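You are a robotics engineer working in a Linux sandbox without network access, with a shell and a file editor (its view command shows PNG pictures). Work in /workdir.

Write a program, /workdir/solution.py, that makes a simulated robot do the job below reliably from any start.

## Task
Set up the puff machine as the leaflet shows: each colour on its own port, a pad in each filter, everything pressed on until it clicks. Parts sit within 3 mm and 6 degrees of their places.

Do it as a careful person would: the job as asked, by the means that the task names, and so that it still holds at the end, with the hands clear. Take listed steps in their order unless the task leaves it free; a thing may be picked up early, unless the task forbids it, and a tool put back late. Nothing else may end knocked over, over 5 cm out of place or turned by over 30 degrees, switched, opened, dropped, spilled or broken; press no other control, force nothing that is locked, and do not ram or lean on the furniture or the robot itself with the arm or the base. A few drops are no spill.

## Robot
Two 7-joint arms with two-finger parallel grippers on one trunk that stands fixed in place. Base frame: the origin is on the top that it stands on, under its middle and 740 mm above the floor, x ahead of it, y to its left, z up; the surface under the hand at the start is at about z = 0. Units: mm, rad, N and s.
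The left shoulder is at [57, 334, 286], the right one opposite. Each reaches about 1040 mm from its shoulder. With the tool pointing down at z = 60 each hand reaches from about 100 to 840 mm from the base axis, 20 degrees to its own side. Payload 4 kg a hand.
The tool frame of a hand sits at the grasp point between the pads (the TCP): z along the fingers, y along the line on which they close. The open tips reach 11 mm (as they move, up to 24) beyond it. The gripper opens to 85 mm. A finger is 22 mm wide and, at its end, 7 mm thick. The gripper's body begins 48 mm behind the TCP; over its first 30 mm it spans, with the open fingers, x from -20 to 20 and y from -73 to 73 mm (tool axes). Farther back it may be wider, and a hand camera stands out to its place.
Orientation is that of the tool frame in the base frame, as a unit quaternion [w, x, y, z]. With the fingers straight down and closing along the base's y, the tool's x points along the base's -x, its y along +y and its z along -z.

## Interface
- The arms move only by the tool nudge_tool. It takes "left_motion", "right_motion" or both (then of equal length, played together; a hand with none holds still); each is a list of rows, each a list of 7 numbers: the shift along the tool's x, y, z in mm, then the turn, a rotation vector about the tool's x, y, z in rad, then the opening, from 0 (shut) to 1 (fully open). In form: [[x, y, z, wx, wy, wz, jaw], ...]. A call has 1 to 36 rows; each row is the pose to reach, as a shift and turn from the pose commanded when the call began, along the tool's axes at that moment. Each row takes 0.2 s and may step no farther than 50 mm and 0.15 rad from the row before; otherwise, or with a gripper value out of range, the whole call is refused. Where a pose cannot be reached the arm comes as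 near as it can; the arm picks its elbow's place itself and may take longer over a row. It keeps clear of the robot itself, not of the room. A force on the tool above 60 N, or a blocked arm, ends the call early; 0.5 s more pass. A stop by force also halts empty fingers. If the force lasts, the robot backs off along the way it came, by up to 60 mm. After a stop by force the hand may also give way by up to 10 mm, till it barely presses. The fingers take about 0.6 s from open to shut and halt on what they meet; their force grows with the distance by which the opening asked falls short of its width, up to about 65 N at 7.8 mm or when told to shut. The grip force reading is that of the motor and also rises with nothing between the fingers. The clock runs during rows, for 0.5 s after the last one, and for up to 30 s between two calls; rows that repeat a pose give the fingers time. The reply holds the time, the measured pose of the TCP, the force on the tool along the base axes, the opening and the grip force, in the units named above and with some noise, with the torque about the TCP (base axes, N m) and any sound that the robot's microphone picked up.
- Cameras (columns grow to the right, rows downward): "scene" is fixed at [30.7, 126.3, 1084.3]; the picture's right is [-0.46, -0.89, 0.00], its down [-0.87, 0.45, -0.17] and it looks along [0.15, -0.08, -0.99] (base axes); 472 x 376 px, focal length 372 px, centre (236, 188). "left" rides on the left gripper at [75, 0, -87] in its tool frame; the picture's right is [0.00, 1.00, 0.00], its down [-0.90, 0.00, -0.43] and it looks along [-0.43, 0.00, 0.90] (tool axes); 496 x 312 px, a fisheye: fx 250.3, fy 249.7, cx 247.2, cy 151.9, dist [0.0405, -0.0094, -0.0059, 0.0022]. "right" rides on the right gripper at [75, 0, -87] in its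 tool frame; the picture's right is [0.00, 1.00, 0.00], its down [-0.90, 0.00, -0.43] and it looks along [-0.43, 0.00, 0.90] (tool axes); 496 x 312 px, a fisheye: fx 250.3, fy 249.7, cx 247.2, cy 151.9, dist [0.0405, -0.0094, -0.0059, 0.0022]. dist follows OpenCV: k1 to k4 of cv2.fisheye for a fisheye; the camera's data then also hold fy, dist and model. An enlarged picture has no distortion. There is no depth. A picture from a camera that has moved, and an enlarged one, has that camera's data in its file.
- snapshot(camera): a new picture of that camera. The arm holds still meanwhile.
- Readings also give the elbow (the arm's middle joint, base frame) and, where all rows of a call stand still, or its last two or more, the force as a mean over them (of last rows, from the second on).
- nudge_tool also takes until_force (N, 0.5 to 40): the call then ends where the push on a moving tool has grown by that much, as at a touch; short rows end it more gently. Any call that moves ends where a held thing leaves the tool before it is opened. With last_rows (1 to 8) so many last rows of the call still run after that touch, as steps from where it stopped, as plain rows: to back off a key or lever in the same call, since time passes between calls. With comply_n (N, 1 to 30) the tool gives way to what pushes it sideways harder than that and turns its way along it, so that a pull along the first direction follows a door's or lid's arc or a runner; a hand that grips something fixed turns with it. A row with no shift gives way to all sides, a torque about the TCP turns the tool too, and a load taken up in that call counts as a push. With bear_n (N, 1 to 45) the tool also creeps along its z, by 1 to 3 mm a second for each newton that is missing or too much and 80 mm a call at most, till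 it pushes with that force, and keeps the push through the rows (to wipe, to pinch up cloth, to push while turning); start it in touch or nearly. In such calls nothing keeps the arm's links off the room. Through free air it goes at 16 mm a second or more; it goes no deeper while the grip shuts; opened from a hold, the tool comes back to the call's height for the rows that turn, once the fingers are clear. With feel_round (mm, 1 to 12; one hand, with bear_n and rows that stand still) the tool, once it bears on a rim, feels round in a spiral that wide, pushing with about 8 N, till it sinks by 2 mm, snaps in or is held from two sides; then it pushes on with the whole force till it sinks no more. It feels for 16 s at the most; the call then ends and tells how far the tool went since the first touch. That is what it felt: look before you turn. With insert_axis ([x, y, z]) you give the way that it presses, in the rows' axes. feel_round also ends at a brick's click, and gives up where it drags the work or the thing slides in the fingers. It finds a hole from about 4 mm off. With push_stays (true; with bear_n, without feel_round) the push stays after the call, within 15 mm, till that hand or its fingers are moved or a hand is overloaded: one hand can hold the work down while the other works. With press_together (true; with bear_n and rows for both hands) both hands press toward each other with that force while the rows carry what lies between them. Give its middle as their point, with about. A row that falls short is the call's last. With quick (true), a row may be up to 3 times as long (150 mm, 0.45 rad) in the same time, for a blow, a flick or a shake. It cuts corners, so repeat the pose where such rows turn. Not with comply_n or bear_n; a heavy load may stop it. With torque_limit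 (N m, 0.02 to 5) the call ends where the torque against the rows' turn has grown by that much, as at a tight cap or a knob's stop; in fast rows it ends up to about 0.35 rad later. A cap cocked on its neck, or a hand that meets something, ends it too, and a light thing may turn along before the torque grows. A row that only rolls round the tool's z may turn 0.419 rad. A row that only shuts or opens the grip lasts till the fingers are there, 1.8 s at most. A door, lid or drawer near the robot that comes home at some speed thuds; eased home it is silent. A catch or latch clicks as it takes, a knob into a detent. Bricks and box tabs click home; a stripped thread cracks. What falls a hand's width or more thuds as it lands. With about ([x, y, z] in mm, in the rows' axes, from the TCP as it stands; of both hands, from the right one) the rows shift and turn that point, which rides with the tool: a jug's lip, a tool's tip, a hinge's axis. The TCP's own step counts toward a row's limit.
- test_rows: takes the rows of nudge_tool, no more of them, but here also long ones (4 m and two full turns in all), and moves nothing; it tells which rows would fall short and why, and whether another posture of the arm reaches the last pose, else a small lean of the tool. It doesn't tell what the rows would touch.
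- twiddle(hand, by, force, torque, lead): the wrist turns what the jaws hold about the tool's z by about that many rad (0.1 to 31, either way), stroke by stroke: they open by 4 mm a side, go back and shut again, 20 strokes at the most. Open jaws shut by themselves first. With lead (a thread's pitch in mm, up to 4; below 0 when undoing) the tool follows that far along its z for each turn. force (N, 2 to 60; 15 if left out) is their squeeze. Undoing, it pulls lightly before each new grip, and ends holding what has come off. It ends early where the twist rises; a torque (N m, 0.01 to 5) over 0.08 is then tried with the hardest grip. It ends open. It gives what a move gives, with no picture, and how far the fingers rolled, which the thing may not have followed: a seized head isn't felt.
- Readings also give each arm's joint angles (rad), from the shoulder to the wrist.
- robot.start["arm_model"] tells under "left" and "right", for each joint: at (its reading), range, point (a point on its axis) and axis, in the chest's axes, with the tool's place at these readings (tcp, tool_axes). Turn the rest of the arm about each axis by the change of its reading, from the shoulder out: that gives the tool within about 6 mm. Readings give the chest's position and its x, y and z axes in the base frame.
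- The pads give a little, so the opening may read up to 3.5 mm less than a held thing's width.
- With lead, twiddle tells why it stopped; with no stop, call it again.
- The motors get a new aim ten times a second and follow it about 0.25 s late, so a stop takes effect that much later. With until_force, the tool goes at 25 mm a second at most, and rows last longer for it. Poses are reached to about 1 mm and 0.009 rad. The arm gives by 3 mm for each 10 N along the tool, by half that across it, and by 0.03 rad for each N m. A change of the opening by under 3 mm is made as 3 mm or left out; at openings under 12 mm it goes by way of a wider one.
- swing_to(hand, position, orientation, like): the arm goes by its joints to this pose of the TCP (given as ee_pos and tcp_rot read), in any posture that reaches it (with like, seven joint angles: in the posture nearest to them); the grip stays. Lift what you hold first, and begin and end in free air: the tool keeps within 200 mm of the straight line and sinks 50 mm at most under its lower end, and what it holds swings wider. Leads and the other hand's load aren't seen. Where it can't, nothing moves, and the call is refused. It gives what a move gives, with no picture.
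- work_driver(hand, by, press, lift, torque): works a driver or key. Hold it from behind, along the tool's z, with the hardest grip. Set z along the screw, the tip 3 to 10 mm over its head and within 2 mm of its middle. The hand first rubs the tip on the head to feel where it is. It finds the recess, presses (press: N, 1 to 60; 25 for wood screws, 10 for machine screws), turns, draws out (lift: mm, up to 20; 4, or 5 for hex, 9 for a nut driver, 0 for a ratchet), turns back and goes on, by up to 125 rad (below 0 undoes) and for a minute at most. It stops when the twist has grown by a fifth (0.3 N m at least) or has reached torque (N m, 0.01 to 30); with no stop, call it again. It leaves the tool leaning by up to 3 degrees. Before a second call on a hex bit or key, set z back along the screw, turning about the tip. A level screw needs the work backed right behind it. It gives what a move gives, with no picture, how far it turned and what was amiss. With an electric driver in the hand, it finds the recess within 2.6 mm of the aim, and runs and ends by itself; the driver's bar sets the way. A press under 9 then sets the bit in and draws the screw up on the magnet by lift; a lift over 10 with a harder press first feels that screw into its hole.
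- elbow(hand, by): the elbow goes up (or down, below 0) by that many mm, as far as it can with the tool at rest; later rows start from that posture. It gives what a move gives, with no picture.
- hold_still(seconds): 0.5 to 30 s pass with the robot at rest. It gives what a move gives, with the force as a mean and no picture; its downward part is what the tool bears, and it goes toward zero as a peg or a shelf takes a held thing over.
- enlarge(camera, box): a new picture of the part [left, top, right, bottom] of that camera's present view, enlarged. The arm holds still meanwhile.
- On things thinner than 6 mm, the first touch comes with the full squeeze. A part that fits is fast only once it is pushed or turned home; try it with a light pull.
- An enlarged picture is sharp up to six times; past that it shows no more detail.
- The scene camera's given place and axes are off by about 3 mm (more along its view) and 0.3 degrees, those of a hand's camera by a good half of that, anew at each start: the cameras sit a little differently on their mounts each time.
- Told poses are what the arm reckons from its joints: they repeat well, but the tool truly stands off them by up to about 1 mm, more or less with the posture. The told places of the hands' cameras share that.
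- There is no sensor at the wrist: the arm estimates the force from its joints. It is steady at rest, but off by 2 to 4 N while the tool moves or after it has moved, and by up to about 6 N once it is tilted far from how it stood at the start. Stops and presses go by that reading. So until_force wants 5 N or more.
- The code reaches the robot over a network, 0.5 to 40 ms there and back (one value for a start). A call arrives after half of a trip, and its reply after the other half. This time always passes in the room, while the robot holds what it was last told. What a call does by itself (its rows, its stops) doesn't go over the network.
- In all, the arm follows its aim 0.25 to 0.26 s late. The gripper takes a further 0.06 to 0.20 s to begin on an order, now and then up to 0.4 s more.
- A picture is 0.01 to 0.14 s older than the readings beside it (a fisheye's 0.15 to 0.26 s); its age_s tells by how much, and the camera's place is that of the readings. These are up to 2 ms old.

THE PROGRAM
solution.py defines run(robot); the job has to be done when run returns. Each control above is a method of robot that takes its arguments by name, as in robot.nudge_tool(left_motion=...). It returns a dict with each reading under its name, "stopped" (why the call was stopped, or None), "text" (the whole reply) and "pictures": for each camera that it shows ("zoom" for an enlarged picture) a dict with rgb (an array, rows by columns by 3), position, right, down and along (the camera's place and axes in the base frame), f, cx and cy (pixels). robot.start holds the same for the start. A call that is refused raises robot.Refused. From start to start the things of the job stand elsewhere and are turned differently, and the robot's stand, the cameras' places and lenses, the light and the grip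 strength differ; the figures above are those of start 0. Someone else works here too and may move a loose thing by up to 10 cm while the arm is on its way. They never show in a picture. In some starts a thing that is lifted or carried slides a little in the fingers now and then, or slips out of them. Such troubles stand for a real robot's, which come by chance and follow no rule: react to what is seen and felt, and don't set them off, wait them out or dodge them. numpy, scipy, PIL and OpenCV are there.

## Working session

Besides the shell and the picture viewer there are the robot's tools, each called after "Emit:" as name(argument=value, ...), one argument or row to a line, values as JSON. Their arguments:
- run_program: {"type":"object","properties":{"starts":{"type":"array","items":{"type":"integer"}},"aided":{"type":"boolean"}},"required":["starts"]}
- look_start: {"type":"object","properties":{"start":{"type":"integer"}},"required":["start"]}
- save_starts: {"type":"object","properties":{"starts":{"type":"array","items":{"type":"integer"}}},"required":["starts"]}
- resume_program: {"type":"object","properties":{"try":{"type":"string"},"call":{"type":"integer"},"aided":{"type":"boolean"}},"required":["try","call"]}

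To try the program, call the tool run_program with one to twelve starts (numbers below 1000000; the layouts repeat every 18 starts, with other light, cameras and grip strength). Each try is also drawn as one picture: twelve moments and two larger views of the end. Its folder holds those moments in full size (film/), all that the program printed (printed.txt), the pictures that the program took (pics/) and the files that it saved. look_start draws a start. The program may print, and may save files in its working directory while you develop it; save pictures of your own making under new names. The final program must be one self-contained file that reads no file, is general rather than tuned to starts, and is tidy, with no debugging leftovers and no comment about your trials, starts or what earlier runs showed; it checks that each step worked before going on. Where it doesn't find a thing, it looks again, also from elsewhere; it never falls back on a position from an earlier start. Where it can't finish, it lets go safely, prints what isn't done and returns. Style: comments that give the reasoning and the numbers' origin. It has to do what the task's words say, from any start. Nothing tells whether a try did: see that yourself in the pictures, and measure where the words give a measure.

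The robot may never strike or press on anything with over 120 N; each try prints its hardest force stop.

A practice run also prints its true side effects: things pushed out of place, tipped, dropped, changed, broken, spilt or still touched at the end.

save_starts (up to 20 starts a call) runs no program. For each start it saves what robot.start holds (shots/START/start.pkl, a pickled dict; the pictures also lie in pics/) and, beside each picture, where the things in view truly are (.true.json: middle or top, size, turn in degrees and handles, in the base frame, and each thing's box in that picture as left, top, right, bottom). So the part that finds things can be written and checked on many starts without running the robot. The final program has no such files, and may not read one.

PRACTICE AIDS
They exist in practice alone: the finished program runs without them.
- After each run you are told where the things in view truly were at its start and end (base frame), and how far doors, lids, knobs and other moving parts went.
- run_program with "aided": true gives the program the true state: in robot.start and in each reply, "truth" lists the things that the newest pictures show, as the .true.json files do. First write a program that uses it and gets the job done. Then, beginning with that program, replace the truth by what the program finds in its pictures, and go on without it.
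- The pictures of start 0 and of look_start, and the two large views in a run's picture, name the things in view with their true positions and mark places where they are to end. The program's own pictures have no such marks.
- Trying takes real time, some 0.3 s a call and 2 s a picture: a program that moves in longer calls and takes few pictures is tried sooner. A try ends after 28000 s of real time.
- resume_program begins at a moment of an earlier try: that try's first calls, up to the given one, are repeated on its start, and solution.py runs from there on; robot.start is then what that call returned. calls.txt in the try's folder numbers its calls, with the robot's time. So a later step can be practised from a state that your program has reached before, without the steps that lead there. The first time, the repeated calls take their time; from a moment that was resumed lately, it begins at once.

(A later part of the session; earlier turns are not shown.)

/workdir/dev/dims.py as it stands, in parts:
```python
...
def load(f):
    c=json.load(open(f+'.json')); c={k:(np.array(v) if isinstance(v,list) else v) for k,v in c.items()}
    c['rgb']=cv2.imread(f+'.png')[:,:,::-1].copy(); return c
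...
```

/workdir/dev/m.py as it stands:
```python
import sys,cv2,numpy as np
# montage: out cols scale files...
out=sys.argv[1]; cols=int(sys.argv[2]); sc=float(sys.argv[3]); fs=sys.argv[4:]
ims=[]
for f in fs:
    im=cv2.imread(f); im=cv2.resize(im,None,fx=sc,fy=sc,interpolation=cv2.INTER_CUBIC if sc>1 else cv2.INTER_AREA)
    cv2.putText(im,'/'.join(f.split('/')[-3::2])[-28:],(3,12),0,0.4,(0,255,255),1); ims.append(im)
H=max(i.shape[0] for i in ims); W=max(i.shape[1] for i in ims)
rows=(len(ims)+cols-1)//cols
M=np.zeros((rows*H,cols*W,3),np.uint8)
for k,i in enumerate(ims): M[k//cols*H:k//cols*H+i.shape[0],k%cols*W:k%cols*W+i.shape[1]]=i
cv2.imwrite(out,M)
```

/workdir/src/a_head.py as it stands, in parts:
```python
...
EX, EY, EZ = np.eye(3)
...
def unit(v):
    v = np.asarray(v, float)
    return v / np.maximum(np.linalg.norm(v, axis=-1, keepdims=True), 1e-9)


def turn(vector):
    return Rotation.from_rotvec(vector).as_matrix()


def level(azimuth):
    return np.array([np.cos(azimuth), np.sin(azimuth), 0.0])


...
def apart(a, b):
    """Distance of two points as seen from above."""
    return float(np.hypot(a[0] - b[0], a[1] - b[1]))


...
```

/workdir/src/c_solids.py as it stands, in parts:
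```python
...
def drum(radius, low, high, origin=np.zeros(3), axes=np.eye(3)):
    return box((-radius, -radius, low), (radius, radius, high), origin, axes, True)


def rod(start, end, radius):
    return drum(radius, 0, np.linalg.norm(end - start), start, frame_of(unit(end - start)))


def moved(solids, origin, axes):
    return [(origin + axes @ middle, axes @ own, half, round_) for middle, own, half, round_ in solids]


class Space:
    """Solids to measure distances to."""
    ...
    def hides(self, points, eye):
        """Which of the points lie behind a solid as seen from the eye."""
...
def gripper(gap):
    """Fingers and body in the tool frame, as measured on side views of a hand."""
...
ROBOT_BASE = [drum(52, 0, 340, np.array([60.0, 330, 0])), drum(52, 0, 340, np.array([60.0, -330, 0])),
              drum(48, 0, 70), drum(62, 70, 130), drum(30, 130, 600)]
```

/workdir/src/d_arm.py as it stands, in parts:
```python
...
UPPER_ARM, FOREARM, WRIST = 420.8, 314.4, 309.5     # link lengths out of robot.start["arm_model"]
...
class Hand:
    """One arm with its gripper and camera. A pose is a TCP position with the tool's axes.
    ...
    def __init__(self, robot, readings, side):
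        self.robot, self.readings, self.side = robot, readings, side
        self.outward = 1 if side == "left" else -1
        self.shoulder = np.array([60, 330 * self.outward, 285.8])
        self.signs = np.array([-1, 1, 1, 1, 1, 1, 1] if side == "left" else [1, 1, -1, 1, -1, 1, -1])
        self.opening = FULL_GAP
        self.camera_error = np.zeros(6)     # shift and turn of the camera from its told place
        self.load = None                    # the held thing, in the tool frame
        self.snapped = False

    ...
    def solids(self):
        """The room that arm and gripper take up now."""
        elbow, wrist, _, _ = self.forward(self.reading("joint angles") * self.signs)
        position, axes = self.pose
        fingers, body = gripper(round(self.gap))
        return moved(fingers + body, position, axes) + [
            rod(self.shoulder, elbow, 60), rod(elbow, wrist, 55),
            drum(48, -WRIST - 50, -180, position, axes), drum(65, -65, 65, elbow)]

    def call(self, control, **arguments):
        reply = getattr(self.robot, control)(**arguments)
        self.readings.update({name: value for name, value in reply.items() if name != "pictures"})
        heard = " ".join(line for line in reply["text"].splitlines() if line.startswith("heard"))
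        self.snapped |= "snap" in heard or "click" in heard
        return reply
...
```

Emit:
run_program(
  starts=[2,13],
  aided=true,
)

```text
start 2: the program ran to its end; ended at 81 s after 24 calls; force stops 0; side effects: none; picture: runs/011_start2/film.png
truly, at the start (base frame, mm): filter pad middle [810.0, 112.0, 7.0], turned 59.0 degrees; filter pad middle [196.0, 82.0, 7.0], turned 126.0 degrees; green filter cup middle [722.0, -94.0, 15.0], turned 15.0 degrees; green filter cover middle [532.0, 208.0, 15.0], turned -65.0 degrees; green seal middle [596.0, -22.0, 9.0], turned 82.0 degrees; green e-cigarette middle [910.0, 7.0, 56.0], turned 174.0 degrees; red filter cup middle [646.0, 109.0, 15.0], turned 165.0 degrees; red filter cover middle [916.0, -159.0, 15.0], turned 156.0 degrees; red seal middle [706.0, 56.0, 9.0], turned 43.0 degrees; red e-cigarette middle [209.0, -109.0, 56.0], turned -155.0 degrees; flow tube middle [168.0, -128.0, 58.0], turned -155.0 degrees; puff machine leaflet middle [602.0, -278.0, 133.0], turned 169.0 degrees; parts block middle [249.0, -90.0, 12.0], turned -155.0 degrees
truly, at the end (base frame, mm): filter pad middle [810.0, 112.0, 7.0], turned 59.0 degrees; filter pad middle [196.0, 82.0, 7.0], turned 126.0 degrees; green filter cup middle [722.0, -94.0, 15.0], turned 15.0 degrees; green filter cover middle [532.0, 208.0, 15.0], turned -65.0 degrees; green seal middle [596.0, -22.0, 9.0], turned 82.0 degrees; green e-cigarette middle [910.0, 7.0, 56.0], turned 174.0 degrees; red filter cup middle [646.0, 109.0, 15.0], turned 165.0 degrees; red filter cover middle [916.0, -159.0, 15.0], turned 156.0 degrees; red seal middle [706.0, 56.0, 9.0], turned 43.0 degrees; red e-cigarette middle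 [209.0, -109.0, 56.0], turned -155.0 degrees; flow tube middle [168.0, -128.0, 58.0], turned -155.0 degrees; puff machine leaflet middle [602.0, -278.0, 133.0], turned 169.0 degrees
left 0.8 None 35.5 [ 0.216  0.159 -0.262  1.391  0.035  1.599 -2.375] [ 0.44  0.15  0.    1.4   0.    1.59 -2.34]
left 2.35 None 39.6 [ 0.106  0.175 -0.414  1.384  0.07   1.602 -0.862] [ 0.44  0.15  0.    1.4   0.    1.59 -0.79]
left -2.35 None 43.0 [-0.038  0.185 -0.592  1.389  0.101  1.595  0.684] [0.44 0.15 0.   1.4  0.   1.59 0.79]
left -0.8 None 46.4 [-0.213  0.234 -0.86   1.377  0.182  1.613  2.155] [0.44 0.15 0.   1.4  0.   1.59 2.34]
right 0.8 None 59.3 [ 0.204  0.152 -0.272  1.398  0.033  1.592 -2.374] [ 0.44  0.15 -0.    1.4  -0.    1.59 -2.34]
right 2.35 None 63.4 [ 0.099  0.171 -0.422  1.389  0.072  1.595 -0.867] [ 0.44  0.15 -0.    1.4  -0.    1.59 -0.79]
right -2.35 None 66.8 [-0.035  0.197 -0.604  1.379  0.115  1.606  0.675] [ 0.44  0.15 -0.    1.4  -0.    1.59  0.79]
right -0.8 None 70.1 [-0.202  0.225 -0.833  1.381  0.168  1.606  2.173] [ 0.44  0.15 -0.    1.4  -0.    1.59  2.34]

start 13: the program ran to its end; ended at 68 s after 24 calls; force stops 0; side effects: none; picture: runs/011_start13/film.png
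truly, at the start (base frame, mm): filter pad middle [137.0, 173.0, 7.0], turned 162.0 degrees; filter pad middle [489.0, -414.0, 7.0], turned -108.0 degrees; green filter cup middle [410.0, -204.0, 15.0], turned -131.0 degrees; green filter cover middle [139.0, -409.0, 15.0], turned -141.0 degrees; green seal middle [196.0, -616.0, 10.0], turned 28.0 degrees; green e-cigarette middle [403.0, 89.0, 56.0], turned -119.0 degrees; red filter cup middle [207.0, -248.0, 15.0], turned 1.0 degrees; red filter cover middle [148.0, -133.0, 15.0], turned 98.0 degrees; red seal middle [137.0, 135.0, 9.0], turned -109.0 degrees; red e-cigarette middle [343.0, -531.0, 56.0], turned -94.0 degrees; flow tube middle [339.0, -576.0, 58.0], turned -94.0 degrees; puff machine leaflet middle [599.0, -137.0, 133.0], turned -84.0 degrees; parts block middle [382.0, 49.0, 12.0], turned -119.0 degrees; parts block middle [346.0, -486.0, 12.0], turned -94.0 degrees
truly, at the end (base frame, mm): filter pad middle [137.0, 173.0, 7.0], turned 162.0 degrees; filter pad middle [489.0, -414.0, 7.0], turned -108.0 degrees; green filter cup middle [410.0, -204.0, 15.0], turned -131.0 degrees; green filter cover middle [139.0, -409.0, 15.0], turned -141.0 degrees; green seal middle [196.0, -616.0, 10.0], turned 28.0 degrees; green e-cigarette middle [403.0, 89.0, 56.0], turned -119.0 degrees; red filter cup middle [207.0, -248.0, 15.0], turned 1.0 degrees; red filter cover middle [148.0, -133.0, 15.0], turned 98.0 degrees; red seal middle [137.0, 135.0, 9.0], turned -109.0 degrees; red e-cigarette middle [343.0, -531.0, 56.0], turned -94.0 degrees; flow tube middle [339.0, -576.0, 58.0], turned -94.0 degrees; parts block middle [346.0, -486.0, 12.0], turned -94.0 degrees
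left 0.8 None 23.1 [ 0.236  0.162 -0.244  1.391  0.04   1.599 -2.381] [ 0.44  0.15  0.    1.4   0.    1.59 -2.34]
left 2.35 None 27.2 [ 0.122  0.171 -0.398  1.388  0.07   1.597 -0.864] [ 0.44  0.15  0.    1.4   0.    1.59 -0.79]
left -2.35 None 30.6 [-0.016  0.183 -0.567  1.388  0.101  1.597  0.686] [0.44 0.15 0.   1.4  0.   1.59 0.79]
left -0.8 None 33.9 [-0.227  0.223 -0.857  1.386  0.168  1.6    2.176] [0.44 0.15 0.   1.4  0.   1.59 2.34]
right 0.8 None 46.8 [ 0.234  0.159 -0.251  1.393  0.045  1.597 -2.382] [ 0.44  0.15 -0.    1.4  -0.    1.59 -2.34]
right 2.35 None 50.3 [ 0.108  0.168 -0.4    1.388  0.059  1.599 -0.85 ] [ 0.44  0.15 -0.    1.4  -0.    1.59 -0.79]
right -2.35 None 54.4 [-0.021  0.185 -0.576  1.388  0.101  1.593  0.689] [ 0.44  0.15 -0.    1.4  -0.    1.59  0.79]
right -0.8 None 57.8 [-0.218  0.232 -0.86   1.379  0.178  1.613  2.161] [ 0.44  0.15 -0.    1.4  -0.    1.59  2.34]
```

```bash
cd /workdir; python dev/m.py dev/a.png 4 0.95 $(ls runs/011_start2/pics/*png runs/011_start13/pics/*png | grep -v 000_)
```

```text
(no output)
```

View /workdir/dev/a.png

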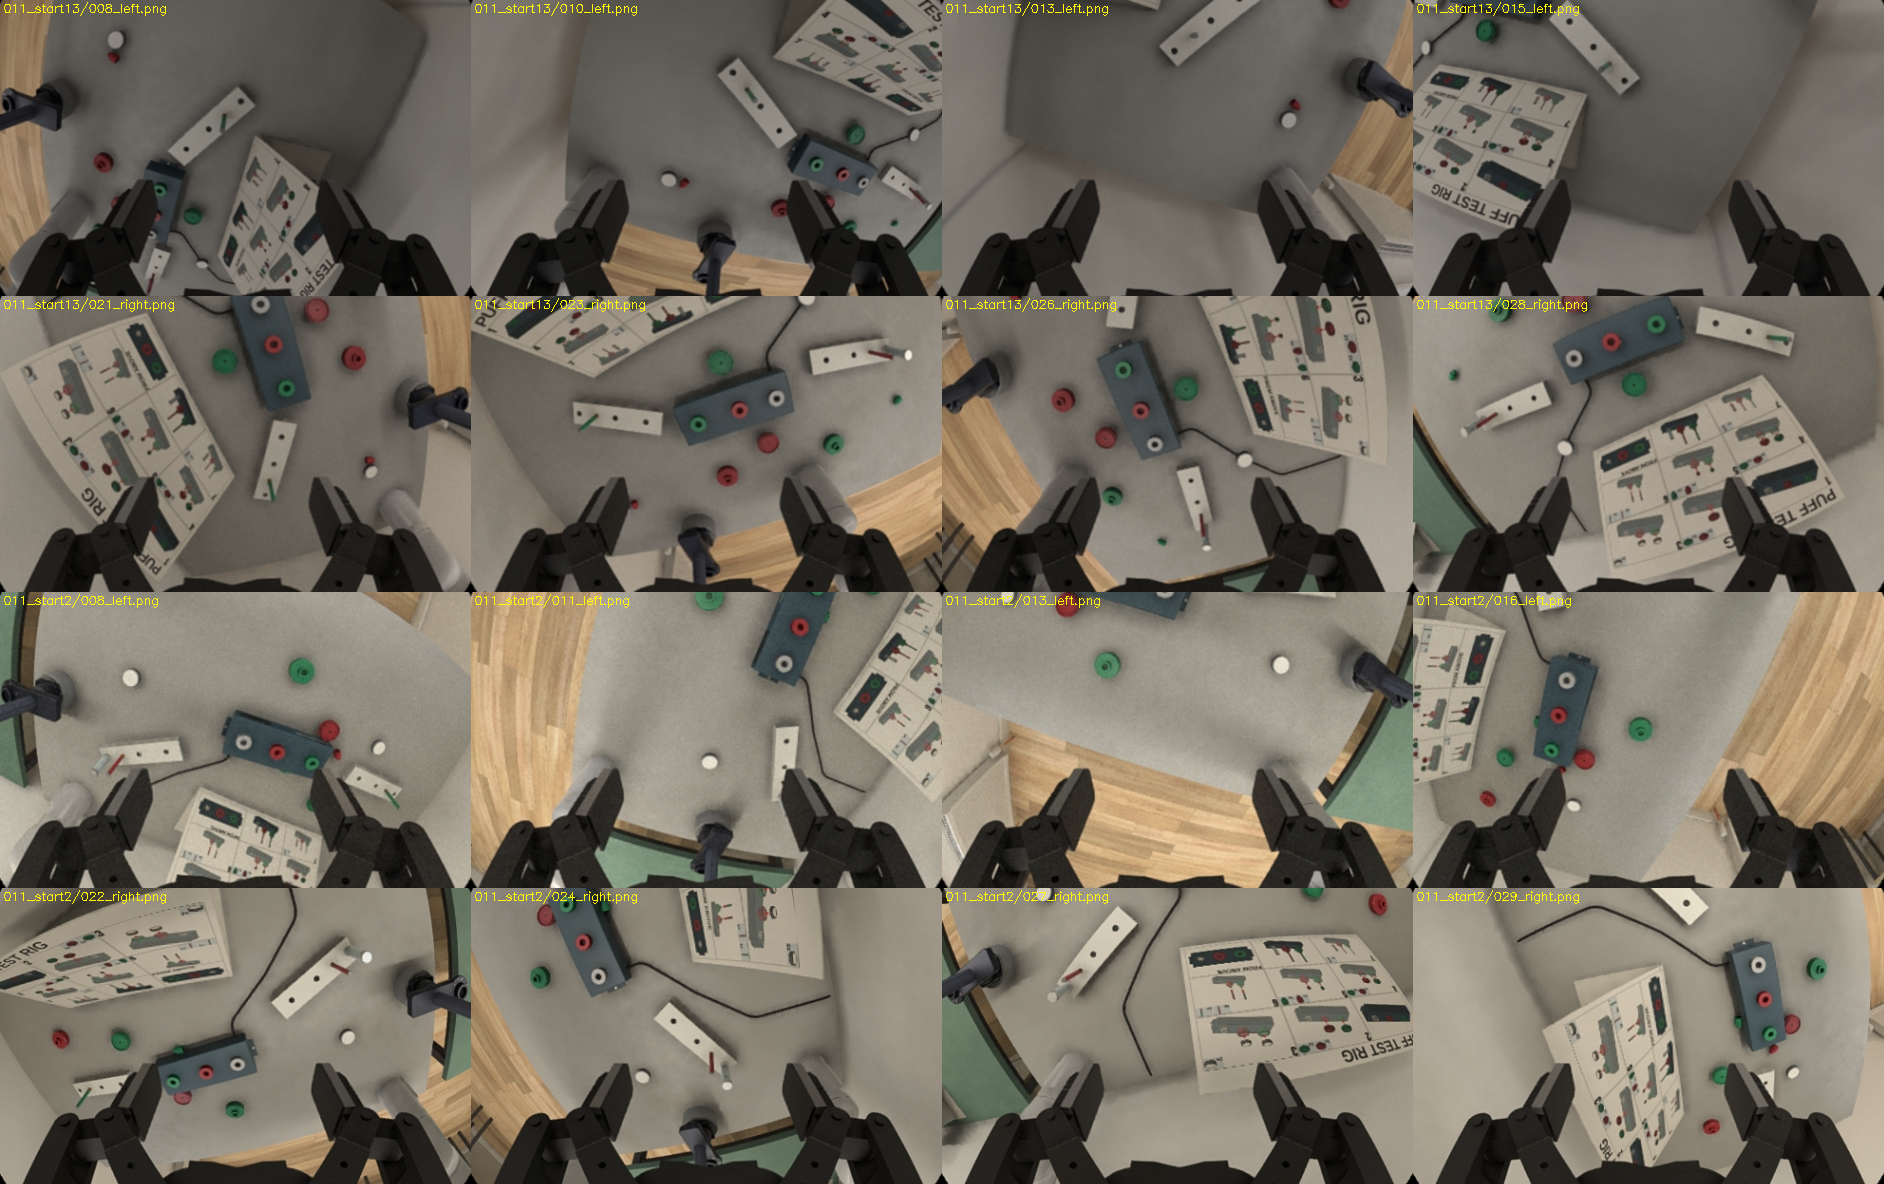

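```bash
cd /workdir && cat runs/011_start2/calls.txt | cut -c1-110 | head -14; cat > src/e_view.py <<'E'


# ---------------------------------------------------------------- pictures

class View:
    """A picture with its camera. Pixel k spans k..k+1, as in the robot's camera data."""

    def __init__(self, picture, hand, robot_solids):
        self.picture, self.hand, self.robot_solids = picture, hand, robot_solids
        self.f = np.array([picture["f"], picture.get("fy", picture["f"])])
        self.centre = np.array([picture["cx"], picture["cy"]])
        self.size = np.array(picture["rgb"].shape[1::-1])
        self.fisheye = np.array(picture["dist"]) if "dist" in picture else None
        self.correct(hand.camera_error)
        self.balance(hand.colour_cast)

    def correct(self, error):
        told = np.column_stack([self.picture[name] for name in ("right", "down", "along")])
        self.eye = self.picture["position"] + told @ error[:3]
        self.axes = told @ turn(error[3:])

    def balance(self, cast):
        self.rgb = cv2.GaussianBlur(self.picture["rgb"].astype(np.float32), (0, 0), 0.8) / cast.astype(np.float32)

    def _bent(self, off_axis):
        return off_axis * np.polyval(np.r_[self.fisheye[::-1], 1], off_axis ** 2)

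    def project(self, points):
        local = (points - self.eye) @ self.axes
        if self.fisheye is None:
            return self.centre + self.f * local[..., :2] / np.maximum(local[..., 2:], 1e-3)
        radius = np.maximum(np.hypot(local[..., :1], local[..., 1:2]), 1e-9)
        # Past 75 degrees, beyond the picture's corners, the lens polynomial would fold back.
        bent = self._bent(np.minimum(np.arctan2(radius, local[..., 2:]), 1.3))
        return self.centre + self.f * local[..., :2] * bent / radius

    def rays(self, pixels):
        flat = (np.asarray(pixels, float) - self.centre) / self.f
        if self.fisheye is not None:
            bent, grid = np.maximum(np.linalg.norm(flat, axis=-1, keepdims=True), 1e-9), np.linspace(0, 1.3, 200)
            flat = flat / bent * np.tan(np.interp(bent, self._bent(grid), grid))
        return unit(np.concatenate([flat, np.ones_like(flat[..., :1])], axis=-1) @ self.axes.T)

    def at_height(self, pixels, height):
        rays = self.rays(pixels)
        return self.eye + rays * (height - self.eye[2]) / np.minimum(rays[..., 2:], -0.05)

    def frames(self, points, border=2):
        pixels = self.project(points)
        return ((pixels > border) & (pixels < self.size - border)).all(axis=-1)

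    def sample(self, image, points):
        """The image's values where the points (rows by columns by 3) fall; 0 outside."""
        pixels = (self.project(points) - 0.5).astype(np.float32)
        return cv2.remap(image, pixels, None, cv2.INTER_LINEAR)

    def clear_of(self, solids):
        """1 where the picture shows none of the solids, else 0 (judged on every third pixel)."""
        grid = np.stack(np.meshgrid(*(np.arange(1.5, n, 3) for n in self.size)), axis=-1)
        hidden = Space(solids).hides(self.eye + 2500 * self.rays(grid).reshape(-1, 3), self.eye)
        hidden = cv2.dilate(hidden.reshape(grid.shape[:2]).astype(np.uint8), np.ones((3, 3)))
        return 1 - cv2.resize(hidden, tuple(self.size), interpolation=cv2.INTER_NEAREST).astype(np.float32)


def tint(rgb, colour):
    """How strongly balanced pixels show a colour, whatever their brightness; grey gives 0 or less."""
    r, g, b = np.moveaxis(rgb, -1, 0)
    if colour == "red":         # wood and tan have more green than blue
        return (r - g - 1.5 * np.maximum(g - b, 0)) / (r + 12)
    if colour == "green":
        return (g - np.maximum(r, b)) / (g + 12)
    return (np.minimum(g, b) - r - 2 * np.maximum(g - b, 0)) / (g + 12)
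E
python - <<'E'
s=open('/workdir/src/d_arm.py').read()
s=s.replace('''        self.load = None ''','''        self.colour_cast = np.ones(3)
        self.load = None ''')
s=s.replace('''        fingers, body = gripper(round(self.gap))
        return moved(fingers + body, position, axes) + [
            rod(self.shoulder, elbow, 60), rod(elbow, wrist, 55),
            drum(48, -WRIST - 50, -180, position, axes), drum(65, -65, 65, elbow)]
''','''        fingers, body = gripper(round(self.gap))
        return moved(fingers + body, position, axes) + [
            rod(self.shoulder, elbow, 60), rod(elbow, wrist, 55),
            drum(48, -WRIST - 50, -180, position, axes), drum(65, -65, 65, elbow)]

    def solids_in_own_view(self):
        """Fingers and knuckles; the rest of the hand is behind its camera."""
        fingers, body = gripper(round(self.gap))
        return moved(fingers + body[:6], *self.pose)
''')
open('/workdir/src/d_arm.py','w').write(s)
E
cat > dev/lib.py <<'E'
import sys,json,glob,pickle,time
sys.path.insert(0,'/workdir/dev')
for f in sorted(glob.glob('/workdir/src/*.py')): exec(compile(open(f).read(),f,'exec'))
np.set_printoptions(precision=2,suppress=True,linewidth=170)
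def tile(ims,cols):
    ims=[cv2.cvtColor(i,cv2.COLOR_GRAY2BGR) if i.ndim==2 else i for i in ims]
    H=max(i.shape[0] for i in ims); W=max(i.shape[1] for i in ims); rows=(len(ims)+cols-1)//cols
    M=np.zeros((rows*H,cols*W,3),np.uint8)
    for k,i in enumerate(ims): M[k//cols*H:k//cols*H+i.shape[0],k%cols*W:k%cols*W+i.shape[1]]=i
    return M
def u8(a,s=1,o=0): return np.clip(a*s+o,0,255).astype(np.uint8)
def pano(run):
    out,truth=pickle.load(open(glob.glob(f'/workdir/runs/{run}/out.pkl')[0],'rb')); rd={}
    hands={s:Hand(None,rd,s) for s in ('left','right')}; views=[]
    for side,pic,st in out:
        rd.update(st); h=hands[side]; o=hands['left' if side=='right' else 'right']
        views.append(View(pic,h,h.solids_in_own_view()+o.solids()+ROBOT_BASE))
    return views,truth,hands
def loadpic(f):
    c=json.load(open(f+'.json')); c={k:(np.array(v) if isinstance(v,list) else v) for k,v in c.items()}
    c['rgb']=cv2.imread(f+'.png')[:,:,::-1].copy(); return c
E
cat > dev/t1.py <<'E'
exec(open('dev/lib.py').read())
ims=[]
for run in ('011_start2','011_start13'):
    views,truth,hands=pano(run)
    xs,ys=np.meshgrid(np.arange(1100,-50,-2.5),np.arange(750,-750,-2.5),indexing='ij')
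    for v in views: t=time.time(); v.free=v.clear_of(v.robot_solids)
    print(time.time()-t)
    for h in hands.values():
        px=np.vstack([v.rgb[(v.free>0)&(v.rgb.min(2)>40)][::7] for v in views if v.hand is h]); c=px/px.mean(1,keepdims=True); cast=np.median(c,0); print(cast)
        for v in views:
            if v.hand is h: v.balance(cast)
    for z in (14,):
        P=np.dstack([xs,ys,0*xs+z]); W=np.array([v.sample(v.free,P)>0.99 for v in views]); I=np.array([v.sample(v.rgb,P) for v in views])
        I[~W]=np.nan; M=np.nan_to_num(np.nanmedian(I,0))
        ims+= [u8(M[...,::-1],1.3), u8(np.dstack([tint(M,'blue'),tint(M,'green'),tint(M,'red')]),500), u8((M[...,0]-M[...,2])/(M[...,1]+12),800,128)]
    ims2=[u8(v.rgb[...,::-1]*(0.4+0.6*v.free[...,None]),1.3) for v in views]
cv2.imwrite('dev/a.png',tile(ims,3)); cv2.imwrite('dev/b.png',tile(ims2,4))
E
python dev/t1.py 2>&1 | grep -v Warn
```

```text
1 1.2 s nudge_tool
2 2.1 s nudge_tool
3 17.5 s swing_to
4 33.1 s swing_to
5 35.5 s nudge_tool
6 35.5 s snapshot
7 39.6 s nudge_tool
8 39.6 s snapshot
9 43.0 s nudge_tool
10 43.0 s snapshot
11 46.4 s nudge_tool
12 46.4 s snapshot
13 52.4 s nudge_tool
14 56.9 s nudge_tool
  I[~W]=np.nan; M=np.nan_to_num(np.nanmedian(I,0))
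0.18493080139160156
[1.06 1.02 0.92]
[1.07 1.02 0.91]
0.18489885330200195
[1.05 1.01 0.94]
[1.06 1.01 0.93]
```

View /workdir/dev/a.png

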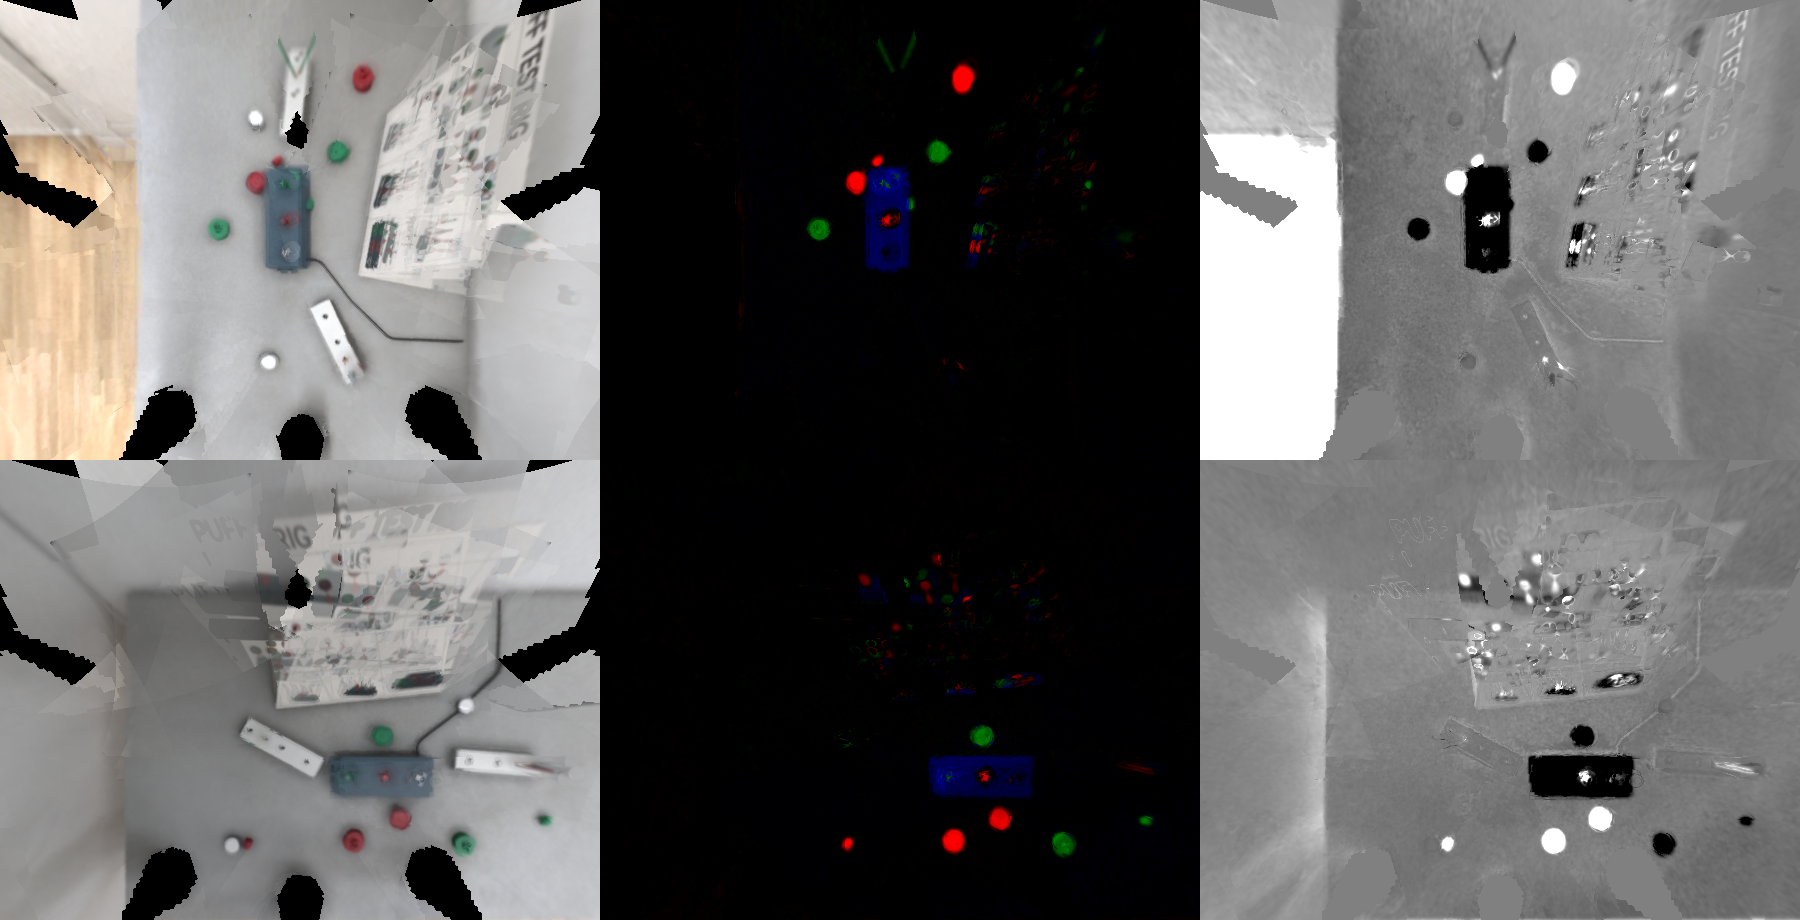

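```bash
cd /workdir && cat > dev/t2.py <<'E'
exec(open('dev/lib.py').read())
import warnings; warnings.simplefilter('ignore')
def rect(v,O,U,V,ur,vr,sc,step):
    us=np.arange(ur[0],ur[1],1/sc); vs=np.arange(vr[1],vr[0],-1/sc)
    im=u8(v.sample(v.picture['rgb'].astype(np.float32),O+us[None,:,None]*U+vs[:,None,None]*V)[...,::-1],1.3); ov=im.copy()
    for u in range(int(np.ceil(ur[0]/step))*step,ur[1],step):
        x=int((u-ur[0])*sc); cv2.line(ov,(x,0),(x,im.shape[0]),(255,255,0),1)
    for w in range(int(np.ceil(vr[0]/step))*step,vr[1],step):
        y=int((vr[1]-w)*sc); cv2.line(ov,(0,y),(im.shape[1],y),(255,255,0),1)
    return cv2.addWeighted(im,0.75,ov,0.25,0)
ims=[];ims2=[]
for run,ks,bs in (('011_start2',(3,4,6),(0,5)),('011_start13',(3,4,7),(5,6))):
    views,truth,hands=pano(run)
    L=[t for t in truth if 'leaflet' in t['name']][0]; u=level(np.radians(L['yaw'])); b=np.cross(EZ,u); O=np.r_[L['centre'][:2],0]-96*b
    a=np.radians(62)
    for k in ks: ims.append(rect(views[k],O,u,b*np.cos(a)+EZ*np.sin(a),(-260,260),(-50,350),1.2,50))
    for B in [t for t in truth if 'block' in t['name']]:
        u=level(np.radians(B['yaw'])); O=np.r_[B['centre'][:2],24]
        vs=sorted([v for v in views if v.frames(O,25)],key=lambda v:apart(v.eye,O))[:2]
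        for v in vs: ims2.append(rect(v,O,u,np.cross(EZ,u),(-130,130),(-40,40),2.4,10))
cv2.imwrite('dev/a.png',tile([tile(ims,3),tile(ims2,3)],1)[:1550])
E
python dev/t2.py
```

```text
(no output)
```

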